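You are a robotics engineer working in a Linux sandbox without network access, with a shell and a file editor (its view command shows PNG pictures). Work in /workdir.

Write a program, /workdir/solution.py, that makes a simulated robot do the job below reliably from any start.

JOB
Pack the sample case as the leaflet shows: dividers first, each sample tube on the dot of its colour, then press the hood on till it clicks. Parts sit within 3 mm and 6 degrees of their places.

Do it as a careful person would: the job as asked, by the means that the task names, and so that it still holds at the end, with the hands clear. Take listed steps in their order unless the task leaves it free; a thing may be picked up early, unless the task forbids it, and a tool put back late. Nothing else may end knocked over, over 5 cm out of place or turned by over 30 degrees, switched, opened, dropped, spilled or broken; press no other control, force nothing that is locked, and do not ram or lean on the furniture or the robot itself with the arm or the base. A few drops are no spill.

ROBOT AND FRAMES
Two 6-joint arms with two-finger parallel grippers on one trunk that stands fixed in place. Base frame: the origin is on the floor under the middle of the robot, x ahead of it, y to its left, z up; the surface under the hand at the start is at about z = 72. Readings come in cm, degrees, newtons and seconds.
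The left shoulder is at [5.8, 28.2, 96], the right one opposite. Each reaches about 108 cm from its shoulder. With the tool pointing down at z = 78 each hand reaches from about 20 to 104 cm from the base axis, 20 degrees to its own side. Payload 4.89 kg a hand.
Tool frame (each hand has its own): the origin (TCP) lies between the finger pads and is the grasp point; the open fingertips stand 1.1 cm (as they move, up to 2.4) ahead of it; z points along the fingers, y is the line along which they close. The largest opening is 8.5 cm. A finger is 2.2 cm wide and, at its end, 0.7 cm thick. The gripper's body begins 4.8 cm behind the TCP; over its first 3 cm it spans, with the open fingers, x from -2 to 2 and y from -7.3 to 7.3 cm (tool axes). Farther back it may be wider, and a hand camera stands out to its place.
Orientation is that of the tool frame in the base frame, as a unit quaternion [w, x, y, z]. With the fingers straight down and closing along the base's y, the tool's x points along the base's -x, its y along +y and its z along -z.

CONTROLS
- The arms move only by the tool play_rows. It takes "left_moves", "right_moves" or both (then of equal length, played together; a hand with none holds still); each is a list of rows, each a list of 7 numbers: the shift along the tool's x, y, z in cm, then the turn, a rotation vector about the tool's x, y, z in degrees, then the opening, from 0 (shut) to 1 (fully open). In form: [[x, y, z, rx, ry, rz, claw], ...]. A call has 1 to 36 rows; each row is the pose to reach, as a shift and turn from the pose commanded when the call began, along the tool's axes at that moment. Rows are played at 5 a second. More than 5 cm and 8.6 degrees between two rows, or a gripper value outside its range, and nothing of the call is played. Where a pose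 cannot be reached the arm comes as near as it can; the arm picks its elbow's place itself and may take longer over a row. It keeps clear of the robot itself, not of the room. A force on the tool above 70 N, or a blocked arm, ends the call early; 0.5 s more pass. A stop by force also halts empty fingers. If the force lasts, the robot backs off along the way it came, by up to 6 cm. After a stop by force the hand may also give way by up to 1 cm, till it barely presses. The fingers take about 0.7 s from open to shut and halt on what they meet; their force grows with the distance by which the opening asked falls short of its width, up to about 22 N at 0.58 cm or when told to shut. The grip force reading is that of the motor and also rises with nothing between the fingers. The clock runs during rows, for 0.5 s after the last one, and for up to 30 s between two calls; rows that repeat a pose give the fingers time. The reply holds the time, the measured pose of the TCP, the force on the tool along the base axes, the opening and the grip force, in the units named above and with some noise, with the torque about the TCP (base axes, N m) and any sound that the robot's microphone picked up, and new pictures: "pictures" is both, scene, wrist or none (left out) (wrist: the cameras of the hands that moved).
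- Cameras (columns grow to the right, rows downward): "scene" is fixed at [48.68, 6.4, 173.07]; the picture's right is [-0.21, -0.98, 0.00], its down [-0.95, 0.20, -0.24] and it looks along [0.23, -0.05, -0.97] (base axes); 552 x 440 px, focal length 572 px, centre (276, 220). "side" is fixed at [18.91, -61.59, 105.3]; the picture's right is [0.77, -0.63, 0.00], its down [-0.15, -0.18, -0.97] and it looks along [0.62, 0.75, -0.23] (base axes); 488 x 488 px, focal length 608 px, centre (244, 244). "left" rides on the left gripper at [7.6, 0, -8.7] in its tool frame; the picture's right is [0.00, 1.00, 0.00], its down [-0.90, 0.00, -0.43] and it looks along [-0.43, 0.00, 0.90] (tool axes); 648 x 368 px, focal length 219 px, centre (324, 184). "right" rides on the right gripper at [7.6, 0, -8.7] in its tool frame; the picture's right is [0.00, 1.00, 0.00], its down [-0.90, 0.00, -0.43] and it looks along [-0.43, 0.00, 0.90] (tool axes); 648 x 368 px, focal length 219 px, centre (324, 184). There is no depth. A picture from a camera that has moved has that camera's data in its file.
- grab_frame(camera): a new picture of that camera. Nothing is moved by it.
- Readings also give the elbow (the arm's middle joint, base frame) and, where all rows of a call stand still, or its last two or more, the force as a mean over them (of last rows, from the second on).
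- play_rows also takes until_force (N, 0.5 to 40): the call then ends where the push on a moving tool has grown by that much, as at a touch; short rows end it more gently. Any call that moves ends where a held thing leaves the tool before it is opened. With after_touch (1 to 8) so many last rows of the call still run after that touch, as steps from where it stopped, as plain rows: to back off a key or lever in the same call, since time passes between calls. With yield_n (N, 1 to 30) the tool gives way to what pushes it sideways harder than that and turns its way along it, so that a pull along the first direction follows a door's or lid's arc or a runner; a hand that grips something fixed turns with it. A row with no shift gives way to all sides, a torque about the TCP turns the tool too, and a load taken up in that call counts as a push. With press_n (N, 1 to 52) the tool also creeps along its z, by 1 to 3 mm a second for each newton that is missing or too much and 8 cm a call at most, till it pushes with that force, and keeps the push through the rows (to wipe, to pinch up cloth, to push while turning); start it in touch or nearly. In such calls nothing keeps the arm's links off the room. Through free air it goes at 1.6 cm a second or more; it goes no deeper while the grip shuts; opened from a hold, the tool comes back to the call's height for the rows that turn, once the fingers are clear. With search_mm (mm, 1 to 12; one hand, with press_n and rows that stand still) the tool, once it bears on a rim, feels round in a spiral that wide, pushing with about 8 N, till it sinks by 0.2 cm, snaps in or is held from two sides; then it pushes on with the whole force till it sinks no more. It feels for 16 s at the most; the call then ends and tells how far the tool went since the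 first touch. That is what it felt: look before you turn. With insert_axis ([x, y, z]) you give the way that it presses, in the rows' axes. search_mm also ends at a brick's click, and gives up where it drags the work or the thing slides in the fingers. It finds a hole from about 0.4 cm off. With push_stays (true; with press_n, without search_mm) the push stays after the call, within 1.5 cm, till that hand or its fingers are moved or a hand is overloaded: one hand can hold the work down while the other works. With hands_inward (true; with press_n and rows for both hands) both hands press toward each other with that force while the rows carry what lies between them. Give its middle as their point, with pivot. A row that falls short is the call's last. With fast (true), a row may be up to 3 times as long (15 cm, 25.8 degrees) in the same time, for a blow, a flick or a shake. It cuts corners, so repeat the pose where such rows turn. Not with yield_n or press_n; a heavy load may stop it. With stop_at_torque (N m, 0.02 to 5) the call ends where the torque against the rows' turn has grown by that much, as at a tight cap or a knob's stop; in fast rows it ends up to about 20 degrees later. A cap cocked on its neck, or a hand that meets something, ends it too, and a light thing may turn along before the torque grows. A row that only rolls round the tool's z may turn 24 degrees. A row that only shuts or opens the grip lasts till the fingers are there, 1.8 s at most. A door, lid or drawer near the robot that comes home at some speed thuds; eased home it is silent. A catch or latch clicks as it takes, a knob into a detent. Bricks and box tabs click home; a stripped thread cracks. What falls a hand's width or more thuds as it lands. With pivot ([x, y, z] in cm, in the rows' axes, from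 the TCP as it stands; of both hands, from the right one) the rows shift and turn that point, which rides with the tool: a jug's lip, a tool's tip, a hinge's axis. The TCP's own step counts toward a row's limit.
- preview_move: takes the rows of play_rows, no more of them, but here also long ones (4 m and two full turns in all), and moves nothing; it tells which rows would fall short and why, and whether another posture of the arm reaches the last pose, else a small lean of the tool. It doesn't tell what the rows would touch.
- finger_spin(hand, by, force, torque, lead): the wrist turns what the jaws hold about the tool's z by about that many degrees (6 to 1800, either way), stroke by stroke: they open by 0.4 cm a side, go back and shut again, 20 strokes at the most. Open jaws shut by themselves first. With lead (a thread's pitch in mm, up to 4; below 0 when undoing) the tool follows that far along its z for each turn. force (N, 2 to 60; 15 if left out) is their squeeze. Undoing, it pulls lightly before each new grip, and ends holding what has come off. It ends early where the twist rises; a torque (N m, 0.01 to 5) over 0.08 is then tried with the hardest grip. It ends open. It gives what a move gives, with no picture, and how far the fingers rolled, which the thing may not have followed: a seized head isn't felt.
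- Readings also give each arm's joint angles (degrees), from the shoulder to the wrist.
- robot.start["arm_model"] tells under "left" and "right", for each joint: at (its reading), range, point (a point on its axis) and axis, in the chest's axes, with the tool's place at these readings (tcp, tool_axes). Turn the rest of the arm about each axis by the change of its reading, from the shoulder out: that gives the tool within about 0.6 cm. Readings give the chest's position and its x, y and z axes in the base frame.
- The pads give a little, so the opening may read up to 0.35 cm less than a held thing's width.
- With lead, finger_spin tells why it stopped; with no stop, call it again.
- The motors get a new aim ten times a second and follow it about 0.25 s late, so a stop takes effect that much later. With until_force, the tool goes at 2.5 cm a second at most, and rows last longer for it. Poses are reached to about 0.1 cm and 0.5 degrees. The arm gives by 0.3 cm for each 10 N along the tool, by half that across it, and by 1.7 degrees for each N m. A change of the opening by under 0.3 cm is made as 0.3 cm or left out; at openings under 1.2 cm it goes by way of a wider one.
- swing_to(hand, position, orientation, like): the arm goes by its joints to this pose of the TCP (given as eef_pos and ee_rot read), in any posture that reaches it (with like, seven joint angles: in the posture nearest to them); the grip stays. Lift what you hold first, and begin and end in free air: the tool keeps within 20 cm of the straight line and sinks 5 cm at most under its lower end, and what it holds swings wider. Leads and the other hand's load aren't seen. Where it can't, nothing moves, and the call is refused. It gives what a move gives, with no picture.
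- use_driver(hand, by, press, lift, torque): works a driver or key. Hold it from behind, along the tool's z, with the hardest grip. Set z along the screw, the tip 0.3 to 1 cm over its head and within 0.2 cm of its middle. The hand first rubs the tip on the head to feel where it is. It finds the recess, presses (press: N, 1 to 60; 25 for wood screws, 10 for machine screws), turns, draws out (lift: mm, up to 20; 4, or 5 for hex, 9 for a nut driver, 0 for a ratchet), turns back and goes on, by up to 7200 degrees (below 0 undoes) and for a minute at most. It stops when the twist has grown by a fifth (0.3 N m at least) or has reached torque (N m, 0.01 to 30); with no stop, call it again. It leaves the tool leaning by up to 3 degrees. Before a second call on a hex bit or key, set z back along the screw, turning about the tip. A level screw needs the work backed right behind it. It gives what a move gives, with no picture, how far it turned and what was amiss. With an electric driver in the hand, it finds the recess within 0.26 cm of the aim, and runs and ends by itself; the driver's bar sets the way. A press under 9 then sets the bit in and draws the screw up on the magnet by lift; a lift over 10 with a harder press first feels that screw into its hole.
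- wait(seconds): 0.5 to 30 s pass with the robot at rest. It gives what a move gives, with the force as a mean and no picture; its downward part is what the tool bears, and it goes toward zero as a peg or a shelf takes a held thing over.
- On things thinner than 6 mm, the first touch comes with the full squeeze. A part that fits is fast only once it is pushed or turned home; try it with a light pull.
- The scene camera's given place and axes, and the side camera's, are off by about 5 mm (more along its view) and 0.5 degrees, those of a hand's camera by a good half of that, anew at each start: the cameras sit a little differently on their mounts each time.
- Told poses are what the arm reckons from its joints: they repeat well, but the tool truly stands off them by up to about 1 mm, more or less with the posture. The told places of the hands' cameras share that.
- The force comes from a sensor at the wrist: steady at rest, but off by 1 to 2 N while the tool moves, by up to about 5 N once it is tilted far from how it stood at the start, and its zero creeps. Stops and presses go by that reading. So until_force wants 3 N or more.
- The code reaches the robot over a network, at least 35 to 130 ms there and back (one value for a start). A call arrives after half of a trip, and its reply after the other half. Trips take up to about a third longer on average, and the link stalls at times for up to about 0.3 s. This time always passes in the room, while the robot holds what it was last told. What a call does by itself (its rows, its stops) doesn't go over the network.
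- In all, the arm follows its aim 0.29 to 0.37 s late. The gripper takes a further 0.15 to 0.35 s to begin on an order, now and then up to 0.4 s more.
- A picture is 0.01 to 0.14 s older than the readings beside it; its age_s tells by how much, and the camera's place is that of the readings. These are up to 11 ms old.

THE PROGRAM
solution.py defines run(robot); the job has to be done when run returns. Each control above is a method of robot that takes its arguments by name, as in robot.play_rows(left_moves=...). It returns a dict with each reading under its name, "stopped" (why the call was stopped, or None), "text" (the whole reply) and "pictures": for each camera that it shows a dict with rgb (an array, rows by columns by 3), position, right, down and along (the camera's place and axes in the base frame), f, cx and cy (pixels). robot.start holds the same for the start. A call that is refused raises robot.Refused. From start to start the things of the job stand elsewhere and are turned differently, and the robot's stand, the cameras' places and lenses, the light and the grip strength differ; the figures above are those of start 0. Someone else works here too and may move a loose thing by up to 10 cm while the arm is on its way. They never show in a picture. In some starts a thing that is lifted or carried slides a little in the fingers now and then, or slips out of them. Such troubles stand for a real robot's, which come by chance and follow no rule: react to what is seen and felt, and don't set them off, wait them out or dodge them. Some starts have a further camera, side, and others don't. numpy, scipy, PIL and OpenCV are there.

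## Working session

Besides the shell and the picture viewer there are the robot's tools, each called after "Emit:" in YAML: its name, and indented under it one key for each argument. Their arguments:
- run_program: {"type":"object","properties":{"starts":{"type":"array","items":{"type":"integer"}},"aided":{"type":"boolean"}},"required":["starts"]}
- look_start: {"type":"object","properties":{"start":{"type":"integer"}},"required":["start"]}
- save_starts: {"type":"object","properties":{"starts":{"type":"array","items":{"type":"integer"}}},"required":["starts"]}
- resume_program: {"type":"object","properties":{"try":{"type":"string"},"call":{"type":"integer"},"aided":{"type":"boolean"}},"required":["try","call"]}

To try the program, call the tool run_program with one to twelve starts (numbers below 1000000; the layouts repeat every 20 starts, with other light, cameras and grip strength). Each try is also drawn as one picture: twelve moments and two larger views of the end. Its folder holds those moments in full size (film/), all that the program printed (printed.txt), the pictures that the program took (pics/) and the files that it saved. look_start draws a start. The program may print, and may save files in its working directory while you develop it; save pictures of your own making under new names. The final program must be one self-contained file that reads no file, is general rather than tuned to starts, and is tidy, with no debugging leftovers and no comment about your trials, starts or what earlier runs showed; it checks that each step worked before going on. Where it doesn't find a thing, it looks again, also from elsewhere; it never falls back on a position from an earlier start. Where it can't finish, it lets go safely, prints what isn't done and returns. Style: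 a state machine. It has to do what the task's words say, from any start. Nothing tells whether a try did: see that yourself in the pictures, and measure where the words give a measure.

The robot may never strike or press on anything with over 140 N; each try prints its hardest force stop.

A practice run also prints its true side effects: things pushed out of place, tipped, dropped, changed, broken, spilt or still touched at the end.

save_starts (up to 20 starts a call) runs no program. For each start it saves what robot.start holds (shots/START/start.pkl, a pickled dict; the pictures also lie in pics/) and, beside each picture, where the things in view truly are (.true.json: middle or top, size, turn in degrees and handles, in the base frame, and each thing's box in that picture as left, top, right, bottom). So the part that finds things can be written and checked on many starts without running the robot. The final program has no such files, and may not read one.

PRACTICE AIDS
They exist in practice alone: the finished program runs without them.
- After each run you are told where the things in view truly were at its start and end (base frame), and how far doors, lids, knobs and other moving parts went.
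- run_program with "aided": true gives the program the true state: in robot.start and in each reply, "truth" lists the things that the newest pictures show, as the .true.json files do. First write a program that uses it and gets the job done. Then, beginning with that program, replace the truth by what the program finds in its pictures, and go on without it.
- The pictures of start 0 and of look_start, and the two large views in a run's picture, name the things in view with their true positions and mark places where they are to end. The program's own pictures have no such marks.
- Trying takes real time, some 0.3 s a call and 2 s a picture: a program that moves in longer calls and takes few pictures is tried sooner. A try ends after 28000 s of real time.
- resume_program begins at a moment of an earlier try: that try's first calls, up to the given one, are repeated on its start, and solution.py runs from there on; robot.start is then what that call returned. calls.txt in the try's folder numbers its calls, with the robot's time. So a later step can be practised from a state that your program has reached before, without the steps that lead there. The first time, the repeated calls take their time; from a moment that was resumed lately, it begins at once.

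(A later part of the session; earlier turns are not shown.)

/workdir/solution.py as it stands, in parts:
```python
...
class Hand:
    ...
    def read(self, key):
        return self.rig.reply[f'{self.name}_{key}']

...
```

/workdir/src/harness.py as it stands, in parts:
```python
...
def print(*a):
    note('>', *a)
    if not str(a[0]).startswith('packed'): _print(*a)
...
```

Emit:
run_program:
  starts: [204,205,206,207,208,209,210,211,212,213]
  aided: false

```text
start 204: the program ran to its end; ended at 676 s after 345 calls; force stops 0; side effects: none; picture: runs/054_start204/film.png
truly, at the start (base frame, cm): sample case middle [71.8, 11.8, 73.5], turned 91.0 degrees; long divider middle [71.6, -3.0, 73.7], turned 8.0 degrees; short divider middle [72.9, -11.9, 73.7], turned 8.0 degrees; short divider middle [72.5, -9.0, 73.7], turned 8.0 degrees; short divider middle [72.0, -6.0, 73.7], turned 8.0 degrees; sample tube middle [50.7, 27.1, 75.3], turned 85.0 degrees; sample tube middle [60.4, 33.3, 75.3], turned -53.0 degrees; sample tube middle [77.7, 27.9, 75.3], turned 150.0 degrees; sample tube middle [68.3, 34.0, 75.3], turned 155.0 degrees; sample tube middle [92.9, 38.8, 75.3], turned 14.0 degrees; sample tube middle [68.8, 28.2, 75.3], turned -180.0 degrees; sample tube middle [76.3, 34.4, 75.3], turned 156.0 degrees; sample tube middle [88.3, 22.8, 75.3], turned -143.0 degrees; case hood middle [86.5, 9.7, 76.1], turned -90.0 degrees; thumb nut middle [72.0, 40.7, 72.8], turned 0.0 degrees; plunger board middle [82.5, 49.3, 72.4], turned -90.0 degrees
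truly, at the end (base frame, cm): sample case middle [71.8, 11.8, 73.5], turned 92.0 degrees; long divider middle [71.8, 11.8, 73.7], turned -88.0 degrees; short divider middle [71.9, 7.6, 73.7], turned 1.0 degrees; short divider middle [71.7, 16.0, 73.7], turned 1.0 degrees; short divider middle [71.8, 11.8, 73.7], turned 1.0 degrees; sample tube middle [69.8, 5.5, 75.8], turned 71.0 degrees; sample tube middle [69.7, 9.7, 75.8], turned -52.0 degrees; sample tube middle [69.6, 13.9, 75.8], turned 152.0 degrees; sample tube middle [69.5, 18.1, 75.8], turned 157.0 degrees; sample tube middle [74.0, 5.6, 75.8], turned 15.0 degrees; sample tube middle [73.9, 9.8, 75.8], turned -178.0 degrees; sample tube middle [73.9, 14.0, 75.8], turned 157.0 degrees; sample tube middle [73.7, 18.2, 75.8], turned -155.0 degrees; case hood middle [71.8, 11.8, 77.7], turned -88.0 degrees; duster middle [70.2, -55.9, 73.7], its own corners [[74.1, -46.8, 72.1], [69.3, -54.4, 72.0], [74.0, -57.9, 74.8], [73.3, -53.0, 72.2]], 29% lying open; thumb nut middle [72.0, 40.7, 72.8], turned 0.0 degrees
packed the long divider
packed the first short divider
packed the second short divider
packed the third short divider
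packed the black tube
packed the red tube
packed the yellow tube
packed the blue tube
packed the purple tube
packed the orange tube
packed the green tube
packed the white tube
packed the hood
The case is packed and shut.

start 205: the program ran to its end; ended at 847 s after 384 calls; force stops 0; side effects: none; picture: runs/054_start205/film.png
truly, at the start (base frame, cm): sample case middle [68.3, 13.2, 73.5], turned -97.0 degrees; long divider middle [70.3, -5.9, 73.7], turned 11.0 degrees; short divider middle [72.0, -14.8, 73.7], turned 11.0 degrees; short divider middle [71.4, -11.8, 73.7], turned 11.0 degrees; short divider middle [70.9, -8.9, 73.7], turned 11.0 degrees; sample tube middle [58.3, 13.5, 75.3], turned -71.0 degrees; sample tube middle [74.3, 33.7, 75.3], turned -36.0 degrees; sample tube middle [63.0, 29.2, 75.3], turned -143.0 degrees; sample tube middle [57.8, 1.0, 75.3], turned -2.0 degrees; sample tube middle [84.5, 26.7, 75.3], turned -41.0 degrees; sample tube middle [62.5, 35.8, 75.3], turned 176.0 degrees; sample tube middle [83.0, 33.5, 75.3], turned 121.0 degrees; sample tube middle [49.8, 23.2, 75.3], turned 38.0 degrees; case hood middle [81.5, 9.7, 76.1], turned -90.0 degrees; thumb nut middle [67.0, 40.7, 72.8], turned 0.0 degrees; divider rack middle [71.1, -10.4, 72.6], turned 11.0 degrees
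truly, at the end (base frame, cm): sample case middle [68.3, 13.2, 73.5], turned -97.0 degrees; long divider middle [68.3, 13.2, 73.7], turned 83.0 degrees; short divider middle [68.8, 17.4, 73.7], turned -7.0 degrees; short divider middle [67.8, 9.0, 73.7], turned -7.0 degrees; short divider middle [68.3, 13.1, 73.7], turned -7.0 degrees; sample tube middle [71.1, 19.1, 75.8], turned -62.0 degrees; sample tube middle [70.6, 15.0, 75.8], turned -43.0 degrees; sample tube middle [70.1, 10.8, 75.8], turned -149.0 degrees; sample tube middle [69.6, 6.7, 75.8], turned 22.0 degrees; sample tube middle [66.9, 19.6, 75.8], turned -46.0 degrees; sample tube middle [66.4, 15.5, 75.8], turned 155.0 degrees; sample tube middle [65.9, 11.3, 75.8], turned 114.0 degrees; sample tube middle [65.3, 7.2, 75.8], turned 16.0 degrees; case hood middle [68.3, 13.2, 77.7], turned -97.0 degrees; duster middle [65.2, -55.9, 73.7], its own corners [[69.1, -46.8, 72.1], [64.3, -54.4, 72.0], [69.0, -57.9, 74.8], [68.3, -53.0, 72.2]], 29% lying open; thumb nut middle [67.0, 40.7, 72.8], turned 0.0 degrees
packed the long divider
packed the first short divider
packed the second short divider
carry third short divider: it slipped out of the fingers
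packed the third short divider
packed the black tube
packed the red tube
pick yellow tube: the fingers missed it
packed the yellow tube
packed the blue tube
packed the purple tube
packed the orange tube
packed the green tube
packed the white tube
packed the hood
The case is packed and shut.

start 206: the program ran to its end; ended at 913 s after 435 calls; force stops 0; side effects: none; picture: runs/054_start206/film.png
truly, at the start (base frame, cm): sample case middle [78.1, -0.3, 73.5], turned -93.0 degrees; long divider middle [76.9, -14.1, 73.7], turned 0.0 degrees; short divider middle [76.9, -23.1, 73.7], turned 0.0 degrees; short divider middle [76.9, -20.1, 73.7], turned 0.0 degrees; short divider middle [76.9, -17.1, 73.7], turned 0.0 degrees; sample tube middle [64.8, -0.7, 75.3], turned 106.0 degrees; sample tube middle [63.1, 26.1, 75.3], turned -146.0 degrees; sample tube middle [96.3, 13.9, 75.3], turned -77.0 degrees; sample tube middle [86.9, 22.7, 75.3], turned -173.0 degrees; sample tube middle [75.6, 20.1, 75.3], turned 142.0 degrees; sample tube middle [96.4, 31.7, 75.3], turned 160.0 degrees; sample tube middle [86.3, 15.1, 75.3], turned 149.0 degrees; sample tube middle [60.3, 6.5, 75.3], turned 30.0 degrees; case hood middle [90.8, -1.3, 76.1], turned -88.0 degrees; divider rack middle [76.9, -18.6, 72.6], turned 0.0 degrees; thumb nut middle [77.0, 30.7, 72.8], turned 0.0 degrees
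truly, at the end (base frame, cm): sample case middle [77.9, -0.2, 73.5], turned -95.0 degrees; long divider middle [78.0, -0.2, 73.7], turned 85.0 degrees; short divider middle [78.3, 4.0, 73.7], turned -5.0 degrees; short divider middle [77.9, -0.2, 73.7], turned -5.0 degrees; short divider middle [77.6, -4.3, 73.7], turned -5.0 degrees; sample tube middle [80.6, 6.0, 75.8], turned 116.0 degrees; sample tube middle [80.2, 1.7, 75.8], turned -151.0 degrees; sample tube middle [79.8, -2.4, 75.8], turned -66.0 degrees; sample tube middle [79.6, -6.6, 75.8], turned 136.0 degrees; sample tube middle [76.3, 6.2, 75.8], turned 137.0 degrees; sample tube middle [76.0, 2.1, 75.8], turned 140.0 degrees; sample tube middle [75.6, -2.1, 75.8], turned 148.0 degrees; sample tube middle [75.3, -6.2, 75.8], turned 6.0 degrees; case hood middle [77.9, -0.2, 77.7], turned -95.0 degrees; duster middle [75.2, -65.9, 73.7], its own corners [[79.1, -56.8, 72.1], [74.3, -64.4, 72.0], [79.0, -67.9, 74.8], [78.3, -63.0, 72.2]], 29% lying open
packed the long divider
packed the first short divider
packed the second short divider
insert third short divider: it does not go in
packed the third short divider
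packed the black tube
packed the red tube
packed the yellow tube
pick blue tube: the fingers missed it
packed the blue tube
packed the purple tube
packed the orange tube
packed the green tube
packed the white tube
packed the hood
The case is packed and shut.

start 207: the program ran to its end; ended at 784 s after 388 calls; force stops 0; side effects: none; picture: runs/054_start207/film.png
truly, at the start (base frame, cm): sample case middle [72.5, 4.5, 73.5], turned -92.0 degrees; long divider middle [64.4, -11.6, 73.7], turned 25.0 degrees; short divider middle [68.2, -19.8, 73.7], turned 25.0 degrees; short divider middle [66.9, -17.1, 73.7], turned 25.0 degrees; short divider middle [65.7, -14.3, 73.7], turned 25.0 degrees; sample tube middle [51.9, 9.0, 75.3], turned 126.0 degrees; sample tube middle [88.9, 18.9, 75.3], turned 32.0 degrees; sample tube middle [79.7, 18.5, 75.3], turned 13.0 degrees; sample tube middle [62.5, 18.1, 75.3], turned -117.0 degrees; sample tube middle [81.0, 27.5, 75.3], turned -158.0 degrees; sample tube middle [72.3, 23.0, 75.3], turned -91.0 degrees; sample tube middle [92.1, 35.6, 75.3], turned -179.0 degrees; sample tube middle [63.2, 9.8, 75.3], turned -160.0 degrees; case hood middle [85.7, -5.6, 76.1], turned -94.0 degrees; thumb nut middle [72.0, 35.7, 72.8], turned 0.0 degrees; divider rack middle [66.3, -15.7, 72.6], turned 25.0 degrees
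truly, at the end (base frame, cm): sample case middle [72.5, 4.5, 73.5], turned -92.0 degrees; long divider middle [72.5, 4.5, 73.7], turned 88.0 degrees; short divider middle [72.7, 8.7, 73.7], turned -2.0 degrees; short divider middle [72.4, 0.3, 73.7], turned -2.0 degrees; short divider middle [72.6, 4.5, 73.7], turned -3.0 degrees; sample tube middle [74.9, 10.7, 75.8], turned 124.0 degrees; sample tube middle [74.7, 6.5, 75.8], turned 45.0 degrees; sample tube middle [74.6, 2.4, 75.8], turned 26.0 degrees; sample tube middle [74.4, -1.9, 75.8], turned -104.0 degrees; sample tube middle [70.7, 10.9, 75.8], turned -159.0 degrees; sample tube middle [70.5, 6.7, 75.8], turned -94.0 degrees; sample tube middle [70.4, 2.5, 75.8], turned 168.0 degrees; sample tube middle [70.2, -1.7, 75.8], turned -163.0 degrees; case hood middle [72.5, 4.5, 77.7], turned -92.0 degrees; duster middle [70.2, -60.9, 73.7], its own corners [[74.1, -51.8, 72.1], [69.3, -59.4, 72.0], [74.0, -62.9, 74.8], [73.3, -58.0, 72.2]], 29% lying open; thumb nut middle [72.0, 35.7, 72.8], turned 0.0 degrees
packed the long divider
packed the first short divider
carry second short divider: it slipped out of the fingers
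pick second short divider: it slipped out of the fingers
packed the second short divider
packed the third short divider
packed the black tube
packed the red tube
packed the yellow tube
packed the blue tube
packed the purple tube
packed the orange tube
packed the green tube
packed the white tube
packed the hood
The case is packed and shut.

start 208: the program ran to its end; ended at 693 s after 346 calls; force stops 0; side effects: none; picture: runs/054_start208/film.png
truly, at the start (base frame, cm): sample case middle [68.7, 11.0, 73.5], turned -91.0 degrees; long divider middle [63.0, -7.1, 73.7], turned 18.0 degrees; short divider middle [65.7, -15.6, 73.7], turned 18.0 degrees; short divider middle [64.8, -12.8, 73.7], turned 18.0 degrees; short divider middle [63.9, -9.9, 73.7], turned 18.0 degrees; sample tube middle [50.9, 25.7, 75.3], turned 149.0 degrees; sample tube middle [82.4, 25.7, 75.3], turned 77.0 degrees; sample tube middle [88.8, 37.1, 75.3], turned 159.0 degrees; sample tube middle [52.7, 18.6, 75.3], turned 143.0 degrees; sample tube middle [60.5, 30.6, 75.3], turned -144.0 degrees; sample tube middle [53.8, 7.7, 75.3], turned 59.0 degrees; sample tube middle [75.9, 27.8, 75.3], turned 2.0 degrees; sample tube middle [80.0, 17.2, 75.3], turned 101.0 degrees; case hood middle [81.9, 3.2, 76.1], turned 82.0 degrees; thumb nut middle [67.0, 40.7, 72.8], turned 0.0 degrees; divider rack middle [64.3, -11.4, 72.6], turned 18.0 degrees
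truly, at the end (base frame, cm): sample case middle [68.6, 11.0, 73.5], turned -91.0 degrees; long divider middle [68.6, 11.0, 73.7], turned 88.0 degrees; short divider middle [68.8, 15.2, 73.7], turned -1.0 degrees; short divider middle [68.5, 6.8, 73.7], turned -1.0 degrees; short divider middle [68.6, 11.0, 73.7], turned -2.0 degrees; sample tube middle [70.9, 17.2, 75.8], turned 133.0 degrees; sample tube middle [70.8, 13.0, 75.8], turned 75.0 degrees; sample tube middle [70.7, 8.8, 75.8], turned 158.0 degrees; sample tube middle [70.6, 4.6, 75.8], turned 157.0 degrees; sample tube middle [66.7, 17.3, 75.8], turned -145.0 degrees; sample tube middle [66.5, 13.1, 75.8], turned 88.0 degrees; sample tube middle [66.5, 8.9, 75.8], turned 0.0 degrees; sample tube middle [66.3, 4.7, 75.8], turned 100.0 degrees; case hood middle [68.6, 11.0, 77.7], turned 89.0 degrees; duster middle [65.2, -55.9, 73.7], its own corners [[69.1, -46.8, 72.1], [64.3, -54.4, 72.0], [69.0, -57.9, 74.8], [68.3, -53.0, 72.2]], 29% lying open; thumb nut middle [67.0, 40.7, 72.8], turned 0.0 degrees
packed the long divider
packed the first short divider
packed the second short divider
packed the third short divider
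packed the black tube
packed the red tube
packed the yellow tube
packed the blue tube
packed the purple tube
packed the orange tube
packed the green tube
packed the white tube
packed the hood
The case is packed and shut.

start 209: the program ran to its end; ended at 796 s after 402 calls; force stops 0; side effects: none; picture: runs/054_start209/film.png
truly, at the start (base frame, cm): sample case middle [72.6, 1.9, 73.5], turned -2.0 degrees; long divider middle [82.2, -14.0, 73.7], turned -3.0 degrees; short divider middle [81.7, -23.0, 73.7], turned -3.0 degrees; short divider middle [81.8, -20.0, 73.7], turned -3.0 degrees; short divider middle [82.0, -17.0, 73.7], turned -3.0 degrees; sample tube middle [99.2, 29.5, 75.3], turned 178.0 degrees; sample tube middle [61.4, 29.4, 75.3], turned -7.0 degrees; sample tube middle [72.3, -7.8, 75.3], turned 118.0 degrees; sample tube middle [76.4, 22.2, 75.3], turned -161.0 degrees; sample tube middle [86.3, 20.3, 75.3], turned -156.0 degrees; sample tube middle [73.9, 15.1, 75.3], turned -27.0 degrees; sample tube middle [56.9, 0.5, 75.3], turned -102.0 degrees; sample tube middle [54.2, 13.1, 75.3], turned -125.0 degrees; case hood middle [92.0, 1.0, 76.1], turned -85.0 degrees; thumb nut middle [77.0, 30.7, 72.8], turned 0.0 degrees; plunger board middle [87.5, 39.3, 72.4], turned -90.0 degrees
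truly, at the end (base frame, cm): sample case middle [72.4, 2.1, 73.5], turned -3.0 degrees; long divider middle [72.4, 2.1, 73.7], turned -3.0 degrees; short divider middle [68.2, 2.3, 73.7], turned 87.0 degrees; short divider middle [76.6, 1.9, 73.7], turned 87.0 degrees; short divider middle [72.4, 2.1, 73.7], turned 87.0 degrees; sample tube middle [66.2, 4.4, 75.8], turned 161.0 degrees; sample tube middle [70.4, 4.2, 75.8], turned -25.0 degrees; sample tube middle [74.6, 4.1, 75.8], turned 131.0 degrees; sample tube middle [78.9, 3.8, 75.8], turned -180.0 degrees; sample tube middle [66.0, 0.3, 75.8], turned -160.0 degrees; sample tube middle [70.2, 0.1, 75.8], turned -15.0 degrees; sample tube middle [74.4, -0.1, 75.8], turned -75.0 degrees; sample tube middle [78.7, -0.3, 75.8], turned -118.0 degrees; case hood middle [72.4, 2.1, 77.7], turned -3.0 degrees; duster middle [75.2, -65.9, 73.7], its own corners [[79.1, -56.8, 72.1], [74.3, -64.4, 72.0], [79.0, -67.9, 74.8], [78.3, -63.0, 72.2]], 29% lying open
packed the long divider
packed the first short divider
carry second short divider: it slipped out of the fingers
packed the second short divider
packed the third short divider
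packed the black tube
packed the red tube
packed the yellow tube
packed the blue tube
packed the purple tube
packed the orange tube
packed the green tube
packed the white tube
packed the hood
The case is packed and shut.

start 210: the program ran to its end; ended at 743 s after 358 calls; force stops 0; side effects: none; picture: runs/054_start210/film.png
truly, at the start (base frame, cm): sample case middle [60.4, 9.5, 73.5], turned 145.0 degrees; long divider middle [65.0, -7.0, 73.7], turned 10.0 degrees; short divider middle [66.6, -15.9, 73.7], turned 10.0 degrees; short divider middle [66.1, -12.9, 73.7], turned 10.0 degrees; short divider middle [65.5, -10.0, 73.7], turned 10.0 degrees; sample tube middle [84.0, 23.6, 75.3], turned 21.0 degrees; sample tube middle [70.9, 31.4, 75.3], turned 154.0 degrees; sample tube middle [53.2, 24.0, 75.3], turned 139.0 degrees; sample tube middle [70.8, 25.1, 75.3], turned -7.0 degrees; sample tube middle [85.6, 39.0, 75.3], turned -156.0 degrees; sample tube middle [77.3, 23.7, 75.3], turned -124.0 degrees; sample tube middle [59.3, 40.1, 75.3], turned 55.0 degrees; sample tube middle [59.7, 24.2, 75.3], turned -165.0 degrees; case hood middle [80.8, 10.1, 76.1], turned -98.0 degrees; thumb nut middle [67.0, 40.7, 72.8], turned 0.0 degrees; divider rack middle [65.8, -11.5, 72.6], turned 10.0 degrees
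truly, at the end (base frame, cm): sample case middle [60.4, 9.5, 73.5], turned 145.0 degrees; long divider middle [60.4, 9.5, 73.7], turned -35.0 degrees; short divider middle [63.8, 7.1, 73.7], turned 55.0 degrees; short divider middle [56.9, 11.9, 73.7], turned 55.0 degrees; short divider middle [60.4, 9.5, 73.7], turned 55.0 degrees; sample tube middle [64.4, 4.2, 75.8], turned 2.0 degrees; sample tube middle [60.9, 6.6, 75.8], turned 135.0 degrees; sample tube middle [57.4, 9.0, 75.8], turned 119.0 degrees; sample tube middle [54.0, 11.3, 75.8], turned -27.0 degrees; sample tube middle [66.7, 7.6, 75.8], turned 155.0 degrees; sample tube middle [63.3, 9.9, 75.8], turned -159.0 degrees; sample tube middle [59.9, 12.4, 75.8], turned 6.0 degrees; sample tube middle [56.4, 14.8, 75.8], turned 159.0 degrees; case hood middle [60.4, 9.5, 77.7], turned -35.0 degrees; duster middle [65.2, -55.9, 73.7], its own corners [[69.1, -46.8, 72.1], [64.3, -54.4, 72.0], [69.0, -57.9, 74.8], [68.3, -53.0, 72.2]], 29% lying open; thumb nut middle [67.0, 40.7, 72.8], turned 0.0 degrees
packed the long divider
packed the first short divider
packed the second short divider
carry third short divider: it slipped out of the fingers
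packed the third short divider
packed the black tube
packed the red tube
packed the yellow tube
packed the blue tube
packed the purple tube
packed the orange tube
packed the green tube
packed the white tube
packed the hood
The case is packed and shut.

start 211: the program ran to its end; ended at 748 s after 360 calls; force stops 0; side effects: none; picture: runs/054_start211/film.png
truly, at the start (base frame, cm): sample case middle [67.0, -1.7, 73.5], turned -90.0 degrees; long divider middle [73.5, -15.9, 73.7], turned -1.0 degrees; short divider middle [73.4, -24.9, 73.7], turned -1.0 degrees; short divider middle [73.4, -21.9, 73.7], turned -1.0 degrees; short divider middle [73.5, -18.9, 73.7], turned -1.0 degrees; sample tube middle [94.3, 25.5, 75.3], turned 35.0 degrees; sample tube middle [83.3, 23.5, 75.3], turned -1.0 degrees; sample tube middle [82.9, 14.0, 75.3], turned -82.0 degrees; sample tube middle [53.0, 13.8, 75.3], turned -59.0 degrees; sample tube middle [67.0, 21.3, 75.3], turned -96.0 degrees; sample tube middle [68.8, 13.2, 75.3], turned -124.0 degrees; sample tube middle [75.8, 24.2, 75.3], turned 68.0 degrees; sample tube middle [57.1, -2.7, 75.3], turned -12.0 degrees; case hood middle [84.1, -0.8, 76.1], turned -97.0 degrees; thumb nut middle [67.0, 30.7, 72.8], turned 0.0 degrees; loose plunger middle [79.6, 30.2, 73.5], turned -90.0 degrees
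truly, at the end (base frame, cm): sample case middle [66.9, -1.7, 73.5], turned -90.0 degrees; long divider middle [66.9, -1.6, 73.7], turned 90.0 degrees; short divider middle [66.9, 2.6, 73.7], turned 0.0 degrees; short divider middle [66.9, -1.6, 73.7], turned 0.0 degrees; short divider middle [67.0, -5.9, 73.7], turned 0.0 degrees; sample tube middle [69.0, 4.6, 75.8], turned 20.0 degrees; sample tube middle [69.0, 0.4, 75.8], turned -2.0 degrees; sample tube middle [69.1, -3.8, 75.8], turned -66.0 degrees; sample tube middle [69.0, -8.0, 75.8], turned -44.0 degrees; sample tube middle [64.8, 4.6, 75.8], turned -96.0 degrees; sample tube middle [64.8, 0.4, 75.8], turned -109.0 degrees; sample tube middle [64.9, -3.8, 75.8], turned 73.0 degrees; sample tube middle [64.8, -8.0, 75.8], turned -12.0 degrees; case hood middle [66.9, -1.7, 77.7], turned -90.0 degrees; duster middle [65.2, -65.9, 73.7], its own corners [[69.1, -56.8, 72.1], [64.3, -64.4, 72.0], [69.0, -67.9, 74.8], [68.3, -63.0, 72.2]], 29% lying open; thumb nut middle [67.0, 30.7, 72.8], turned 0.0 degrees
packed the long divider
packed the first short divider
packed the second short divider
packed the third short divider
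packed the black tube
packed the red tube
packed the yellow tube
packed the blue tube
packed the purple tube
pick orange tube: the fingers missed it
packed the orange tube
packed the green tube
packed the white tube
packed the hood
The case is packed and shut.

start 212: the program ran to its end; ended at 689 s after 347 calls; force stops 0; side effects: none; picture: runs/054_start212/film.png
truly, at the start (base frame, cm): sample case middle [54.1, 0.9, 73.5], turned 1.0 degrees; long divider middle [60.0, -9.7, 73.7], turned 16.0 degrees; short divider middle [62.5, -18.3, 73.7], turned 16.0 degrees; short divider middle [61.7, -15.4, 73.7], turned 16.0 degrees; short divider middle [60.8, -12.5, 73.7], turned 16.0 degrees; sample tube middle [69.6, 20.3, 75.3], turned -49.0 degrees; sample tube middle [67.7, 29.5, 75.3], turned -78.0 degrees; sample tube middle [82.9, 18.2, 75.3], turned -77.0 degrees; sample tube middle [58.9, 27.3, 75.3], turned 35.0 degrees; sample tube middle [58.9, 16.8, 75.3], turned -119.0 degrees; sample tube middle [87.2, 38.2, 75.3], turned -175.0 degrees; sample tube middle [80.6, 24.6, 75.3], turned -9.0 degrees; sample tube middle [68.3, 1.5, 75.3], turned 180.0 degrees; case hood middle [81.4, 3.8, 76.1], turned -95.0 degrees; thumb nut middle [67.0, 35.7, 72.8], turned 0.0 degrees; divider rack middle [61.3, -14.0, 72.6], turned 16.0 degrees
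truly, at the end (base frame, cm): sample case middle [54.0, 0.7, 73.5], turned 1.0 degrees; long divider middle [54.0, 0.8, 73.7], turned 1.0 degrees; short divider middle [49.8, 0.7, 73.7], turned 91.0 degrees; short divider middle [58.2, 0.8, 73.7], turned 91.0 degrees; short divider middle [54.0, 0.7, 73.7], turned 91.0 degrees; sample tube middle [47.6, 2.9, 75.8], turned -77.0 degrees; sample tube middle [51.7, 2.9, 75.8], turned -100.0 degrees; sample tube middle [56.0, 3.0, 75.8], turned -91.0 degrees; sample tube middle [60.3, 3.1, 75.8], turned 9.0 degrees; sample tube middle [47.9, -1.4, 75.8], turned -99.0 degrees; sample tube middle [51.9, -1.2, 75.8], turned -169.0 degrees; sample tube middle [56.1, -1.4, 75.8], turned -12.0 degrees; sample tube middle [60.5, -1.4, 75.8], turned -145.0 degrees; case hood middle [54.0, 0.7, 77.7], turned 1.0 degrees; duster middle [65.2, -60.9, 73.7], its own corners [[69.1, -51.8, 72.1], [64.3, -59.4, 72.0], [69.0, -62.9, 74.8], [68.3, -58.0, 72.2]], 29% lying open; thumb nut middle [67.0, 35.7, 72.8], turned 0.0 degrees
packed the long divider
packed the first short divider
packed the second short divider
packed the third short divider
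packed the black tube
packed the red tube
packed the yellow tube
packed the blue tube
packed the purple tube
packed the orange tube
packed the green tube
packed the white tube
packed the hood
The case is packed and shut.

start 213: the program ran to its end; ended at 684 s after 348 calls; force stops 0; side effects: none; picture: runs/054_start213/film.png
truly, at the start (base frame, cm): sample case middle [69.4, -0.1, 73.5], turned -94.0 degrees; long divider middle [65.9, -16.7, 73.7], turned 9.0 degrees; short divider middle [67.3, -25.6, 73.7], turned 9.0 degrees; short divider middle [66.8, -22.7, 73.7], turned 9.0 degrees; short divider middle [66.3, -19.7, 73.7], turned 9.0 degrees; sample tube middle [69.2, 12.9, 75.3], turned 12.0 degrees; sample tube middle [77.3, 17.1, 75.3], turned 77.0 degrees; sample tube middle [77.1, 23.2, 75.3], turned 159.0 degrees; sample tube middle [54.8, 28.2, 75.3], turned -14.0 degrees; sample tube middle [46.7, 6.4, 75.3], turned -138.0 degrees; sample tube middle [55.9, 10.8, 75.3], turned -125.0 degrees; sample tube middle [71.1, 21.7, 75.3], turned -78.0 degrees; sample tube middle [63.6, 21.4, 75.3], turned 103.0 degrees; case hood middle [82.1, -0.5, 76.1], turned -95.0 degrees; thumb nut middle [67.0, 30.7, 72.8], turned 0.0 degrees; loose plunger middle [79.6, 30.2, 73.5], turned -90.0 degrees
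truly, at the end (base frame, cm): sample case middle [69.5, -0.1, 73.5], turned -94.0 degrees; long divider middle [69.5, -0.1, 73.7], turned 86.0 degrees; short divider middle [69.8, 4.2, 73.7], turned -4.0 degrees; short divider middle [69.2, -4.3, 73.7], turned -4.0 degrees; short divider middle [69.5, -0.1, 73.7], turned -4.0 degrees; sample tube middle [72.0, 6.1, 75.8], turned 10.0 degrees; sample tube middle [71.7, 1.9, 75.8], turned 89.0 degrees; sample tube middle [71.3, -2.3, 75.8], turned 154.0 degrees; sample tube middle [71.1, -6.5, 75.8], turned -18.0 degrees; sample tube middle [67.8, 6.5, 75.8], turned -112.0 degrees; sample tube middle [67.5, 2.2, 75.8], turned -115.0 degrees; sample tube middle [67.3, -2.0, 75.8], turned -84.0 degrees; sample tube middle [67.1, -6.2, 75.8], turned 68.0 degrees; case hood middle [69.5, -0.1, 77.7], turned -94.0 degrees; duster middle [65.2, -65.9, 73.7], its own corners [[69.1, -56.8, 72.1], [64.3, -64.4, 72.0], [69.0, -67.9, 74.8], [68.3, -63.0, 72.2]], 29% lying open; thumb nut middle [67.0, 30.7, 72.8], turned 0.0 degrees
packed the long divider
packed the first short divider
packed the second short divider
packed the third short divider
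packed the black tube
packed the red tube
packed the yellow tube
packed the blue tube
packed the purple tube
packed the orange tube
packed the green tube
packed the white tube
packed the hood
The case is packed and shut.
```

```bash
cd /workdir && cmp solution.py old/solution_052.py && echo same && wc -l solution.py && python -c "import ast;ast.parse(open('solution.py').read());print('ok')" && grep -nE "open\(|truth|pickle|imwrite|np\.save|np\.load|start [0-9]|trial|debug|TODO" solution.py | head -20; ls; ls tmp | tail -30; sed -n 1,60p meas.py
```

```text
same
1943 solution.py
ok
ba0.py
ba1.py
ba2.py
build.py
colstat.py
dev.py
dsum.py
ed.py
ends.py
fitdims.py
ldev.py
lib0.py
lsum.sh
meas.py
mkdrop.sh
moved.py
nn.sh
old
pics
proto_core.py
proto_run.py
runs
sh.sh
shots
solution.py
src
start0
summ.py
summ2.py
t_all.py
t_at.py
t_cache.py
t_fall.py
t_fall2.py
t_hold.py
t_hood.py
t_leaf.py
t_lean.py
t_nom.py
t_notch.py
t_plan.py
t_side.py
t_stand.py
t_start.py
t_survey.py
t_tubes.py
t_view.py
tmp
vdev.py
fake.py
fall_div.txt
h1.npy
h1.py
h2.py
h3.py
h4.py
h5.py
lean.py
look.py
m0.png
m1.png
m2.png
m3.png
mk_survey.py
o1.txt
o2.txt
p159.py
stop0.py
stop1.py
stop3.py
survey.pkl
t159.py
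tp.py
v0.npy
vA.py
vB.py
vC.py
vD.py
x.py
import numpy as np,sys
for line in open(sys.argv[1]):
    n,c,d,t,h=line.split('|'); f=lambda s:np.array(s.split(),float)
    c=f(c); d=f(d).reshape(4,3); t=f(t).reshape(8,2); h=f(h); a=np.radians(c[2]); R=np.array([[np.cos(a),-np.sin(a)],[np.sin(a),np.cos(a)]])
    L=lambda p:(p-c[:2])@R; w=lambda x:abs((x+90)%180-90)
    dl=L(d[:,:2]); de=[np.linalg.norm(dl[0])]+list(np.linalg.norm(dl[1:][np.argsort(dl[1:,0])]-[(-4.2,0),(0,0),(4.2,0)],axis=1))
    te=np.linalg.norm(L(t)-[((i%4-1.5)*4.2,(.5-i//4)*4.2) for i in range(8)],axis=1)
    print(n,'dividers %.1f mm %.0f deg, tubes %.1f mm, hood %.1f mm %.0f deg'%(10*max(de),w(d[:,2]-c[2]-[0,90,90,90]).max(),10*te.max(),10*np.linalg.norm(L(h[:2])),w(h[2]-c[2])))
```

```bash
cd /workdir && ls runs | tail -5; ls runs/*054* | head -30; find runs -path '*054*' -maxdepth 3 -not -path '*/pics/*' -not -path '*/film/*' | head -40; cat tmp/e52.txt | head -3
```

```text
054_start209
054_start210
054_start211
054_start212
054_start213
runs/054_start204:
calls.txt
film
film.png
pics
printed.txt
solution.py

runs/054_start205:
calls.txt
film
film.png
pics
printed.txt
solution.py

runs/054_start206:
calls.txt
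film
film.png
pics
printed.txt
solution.py

runs/054_start207:
calls.txt
film
film.png
pics
printed.txt
runs/054_start213
runs/054_start213/film
runs/054_start213/calls.txt
runs/054_start213/solution.py
runs/054_start213/printed.txt
runs/054_start213/pics
runs/054_start213/film.png
runs/054_start207
runs/054_start207/film
runs/054_start207/calls.txt
runs/054_start207/solution.py
runs/054_start207/printed.txt
runs/054_start207/pics
runs/054_start207/film.png
runs/054_start210
runs/054_start210/film
runs/054_start210/calls.txt
runs/054_start210/solution.py
runs/054_start210/printed.txt
runs/054_start210/pics
runs/054_start210/film.png
runs/054_start206
runs/054_start206/film
runs/054_start206/calls.txt
runs/054_start206/solution.py
runs/054_start206/printed.txt
runs/054_start206/pics
runs/054_start206/film.png
runs/054_start205
runs/054_start205/film
runs/054_start205/calls.txt
runs/054_start205/solution.py
runs/054_start205/printed.txt
runs/054_start205/pics
runs/054_start205/film.png
runs/054_start204
runs/054_start204/film
runs/054_start204/calls.txt
runs/054_start204/solution.py
runs/054_start204/printed.txt
200|67.7 -1.8 -89|67.7 -1.8 91 67.7 2.4 1 67.8 -6.0 1 67.7 -1.8 1|69.8 4.6 69.9 0.3 69.8 -3.9 69.9 -8.0 65.6 4.5 65.6 0.3 65.6 -3.9 65.7 -8.1|67.7 -1.8 -89
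201|58.2 1.3 15|58.2 1.3 15 54.1 0.2 104 62.3 2.4 105 58.2 1.3 105|51.5 1.8 55.5 2.9 59.6 3.9 63.7 5.0 52.5 -2.2 56.6 -1.1 60.8 0 64.7 1.0|58.2 1.3 15
202|63.2 -0.6 -94|63.2 -0.6 86 63.5 3.6 -4 62.8 -4.8 -4 63.1 -0.6 -4|65.8 5.5 65.4 1.4 65.0 -2.9 64.8 -7.0 61.5 5.8 61.2 1.7 60.9 -2.5 60.7 -6.8|63.2 -0.6 -94
```

```bash
cd /workdir && for d in runs/052_start* runs/054_start*; do cmp -s $d/solution.py solution.py && s=same || s=DIFFERENT; echo "== $d $s"; cat $d/printed.txt | cut -c1-160; done | head -150
```

```text
== runs/052_start200 same
packed the long divider
packed the first short divider
packed the second short divider
packed the third short divider
packed the black tube
packed the red tube
packed the yellow tube
packed the blue tube
packed the purple tube
packed the orange tube
packed the green tube
packed the white tube
carry hood: it slipped out of the fingers
packed the hood
The case is packed and shut.
== runs/052_start201 same
packed the long divider
packed the first short divider
packed the second short divider
packed the third short divider
packed the black tube
carry red tube: it slipped out of the fingers
packed the red tube
packed the yellow tube
packed the blue tube
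packed the purple tube
packed the orange tube
packed the green tube
packed the white tube
carry hood: it slipped out of the fingers
packed the hood
The case is packed and shut.
== runs/052_start202 same
packed the long divider
packed the first short divider
packed the second short divider
packed the third short divider
packed the black tube
packed the red tube
packed the yellow tube
packed the blue tube
packed the purple tube
packed the orange tube
packed the green tube
packed the white tube
packed the hood
The case is packed and shut.
== runs/052_start203 same
carry long divider: it slipped out of the fingers
carry long divider: it slipped out of the fingers
packed the long divider
packed the first short divider
packed the second short divider
packed the third short divider
packed the black tube
packed the red tube
packed the yellow tube
packed the blue tube
packed the purple tube
packed the orange tube
packed the green tube
packed the white tube
packed the hood
The case is packed and shut.
== runs/052_start214 same
packed the long divider
packed the first short divider
packed the second short divider
packed the third short divider
packed the black tube
packed the red tube
packed the yellow tube
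packed the blue tube
packed the purple tube
packed the orange tube
packed the green tube
packed the white tube
packed the hood
The case is packed and shut.
== runs/052_start215 same
packed the long divider
packed the first short divider
packed the second short divider
carry third short divider: it slipped out of the fingers
packed the third short divider
packed the black tube
packed the red tube
packed the yellow tube
packed the blue tube
packed the purple tube
packed the orange tube
carry green tube: it slipped out of the fingers
packed the green tube
packed the white tube
packed the hood
The case is packed and shut.
== runs/052_start216 same
packed the long divider
packed the first short divider
packed the second short divider
packed the third short divider
packed the black tube
packed the red tube
packed the yellow tube
packed the blue tube
packed the purple tube
packed the orange tube
packed the green tube
packed the white tube
packed the hood
The case is packed and shut.
== runs/052_start217 same
packed the long divider
packed the first short divider
packed the second short divider
packed the third short divider
packed the black tube
packed the red tube
pick yellow tube: the fingers missed it
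packed the yellow tube
packed the blue tube
packed the purple tube
packed the orange tube
packed the green tube
packed the white tube
packed the hood
The case is packed and shut.
== runs/052_start218 same
packed the long divider
packed the first short divider
packed the second short divider
packed the third short divider
packed the black tube
packed the red tube
packed the yellow tube
packed the blue tube
packed the purple tube
packed the orange tube
packed the green tube
pick white tube: the fingers missed it
packed the white tube
packed the hood
The case is packed and shut.
== runs/052_start219 same
packed the long divider
packed the first short divider
packed the second short divider
packed the third short divider
packed the black tube
```

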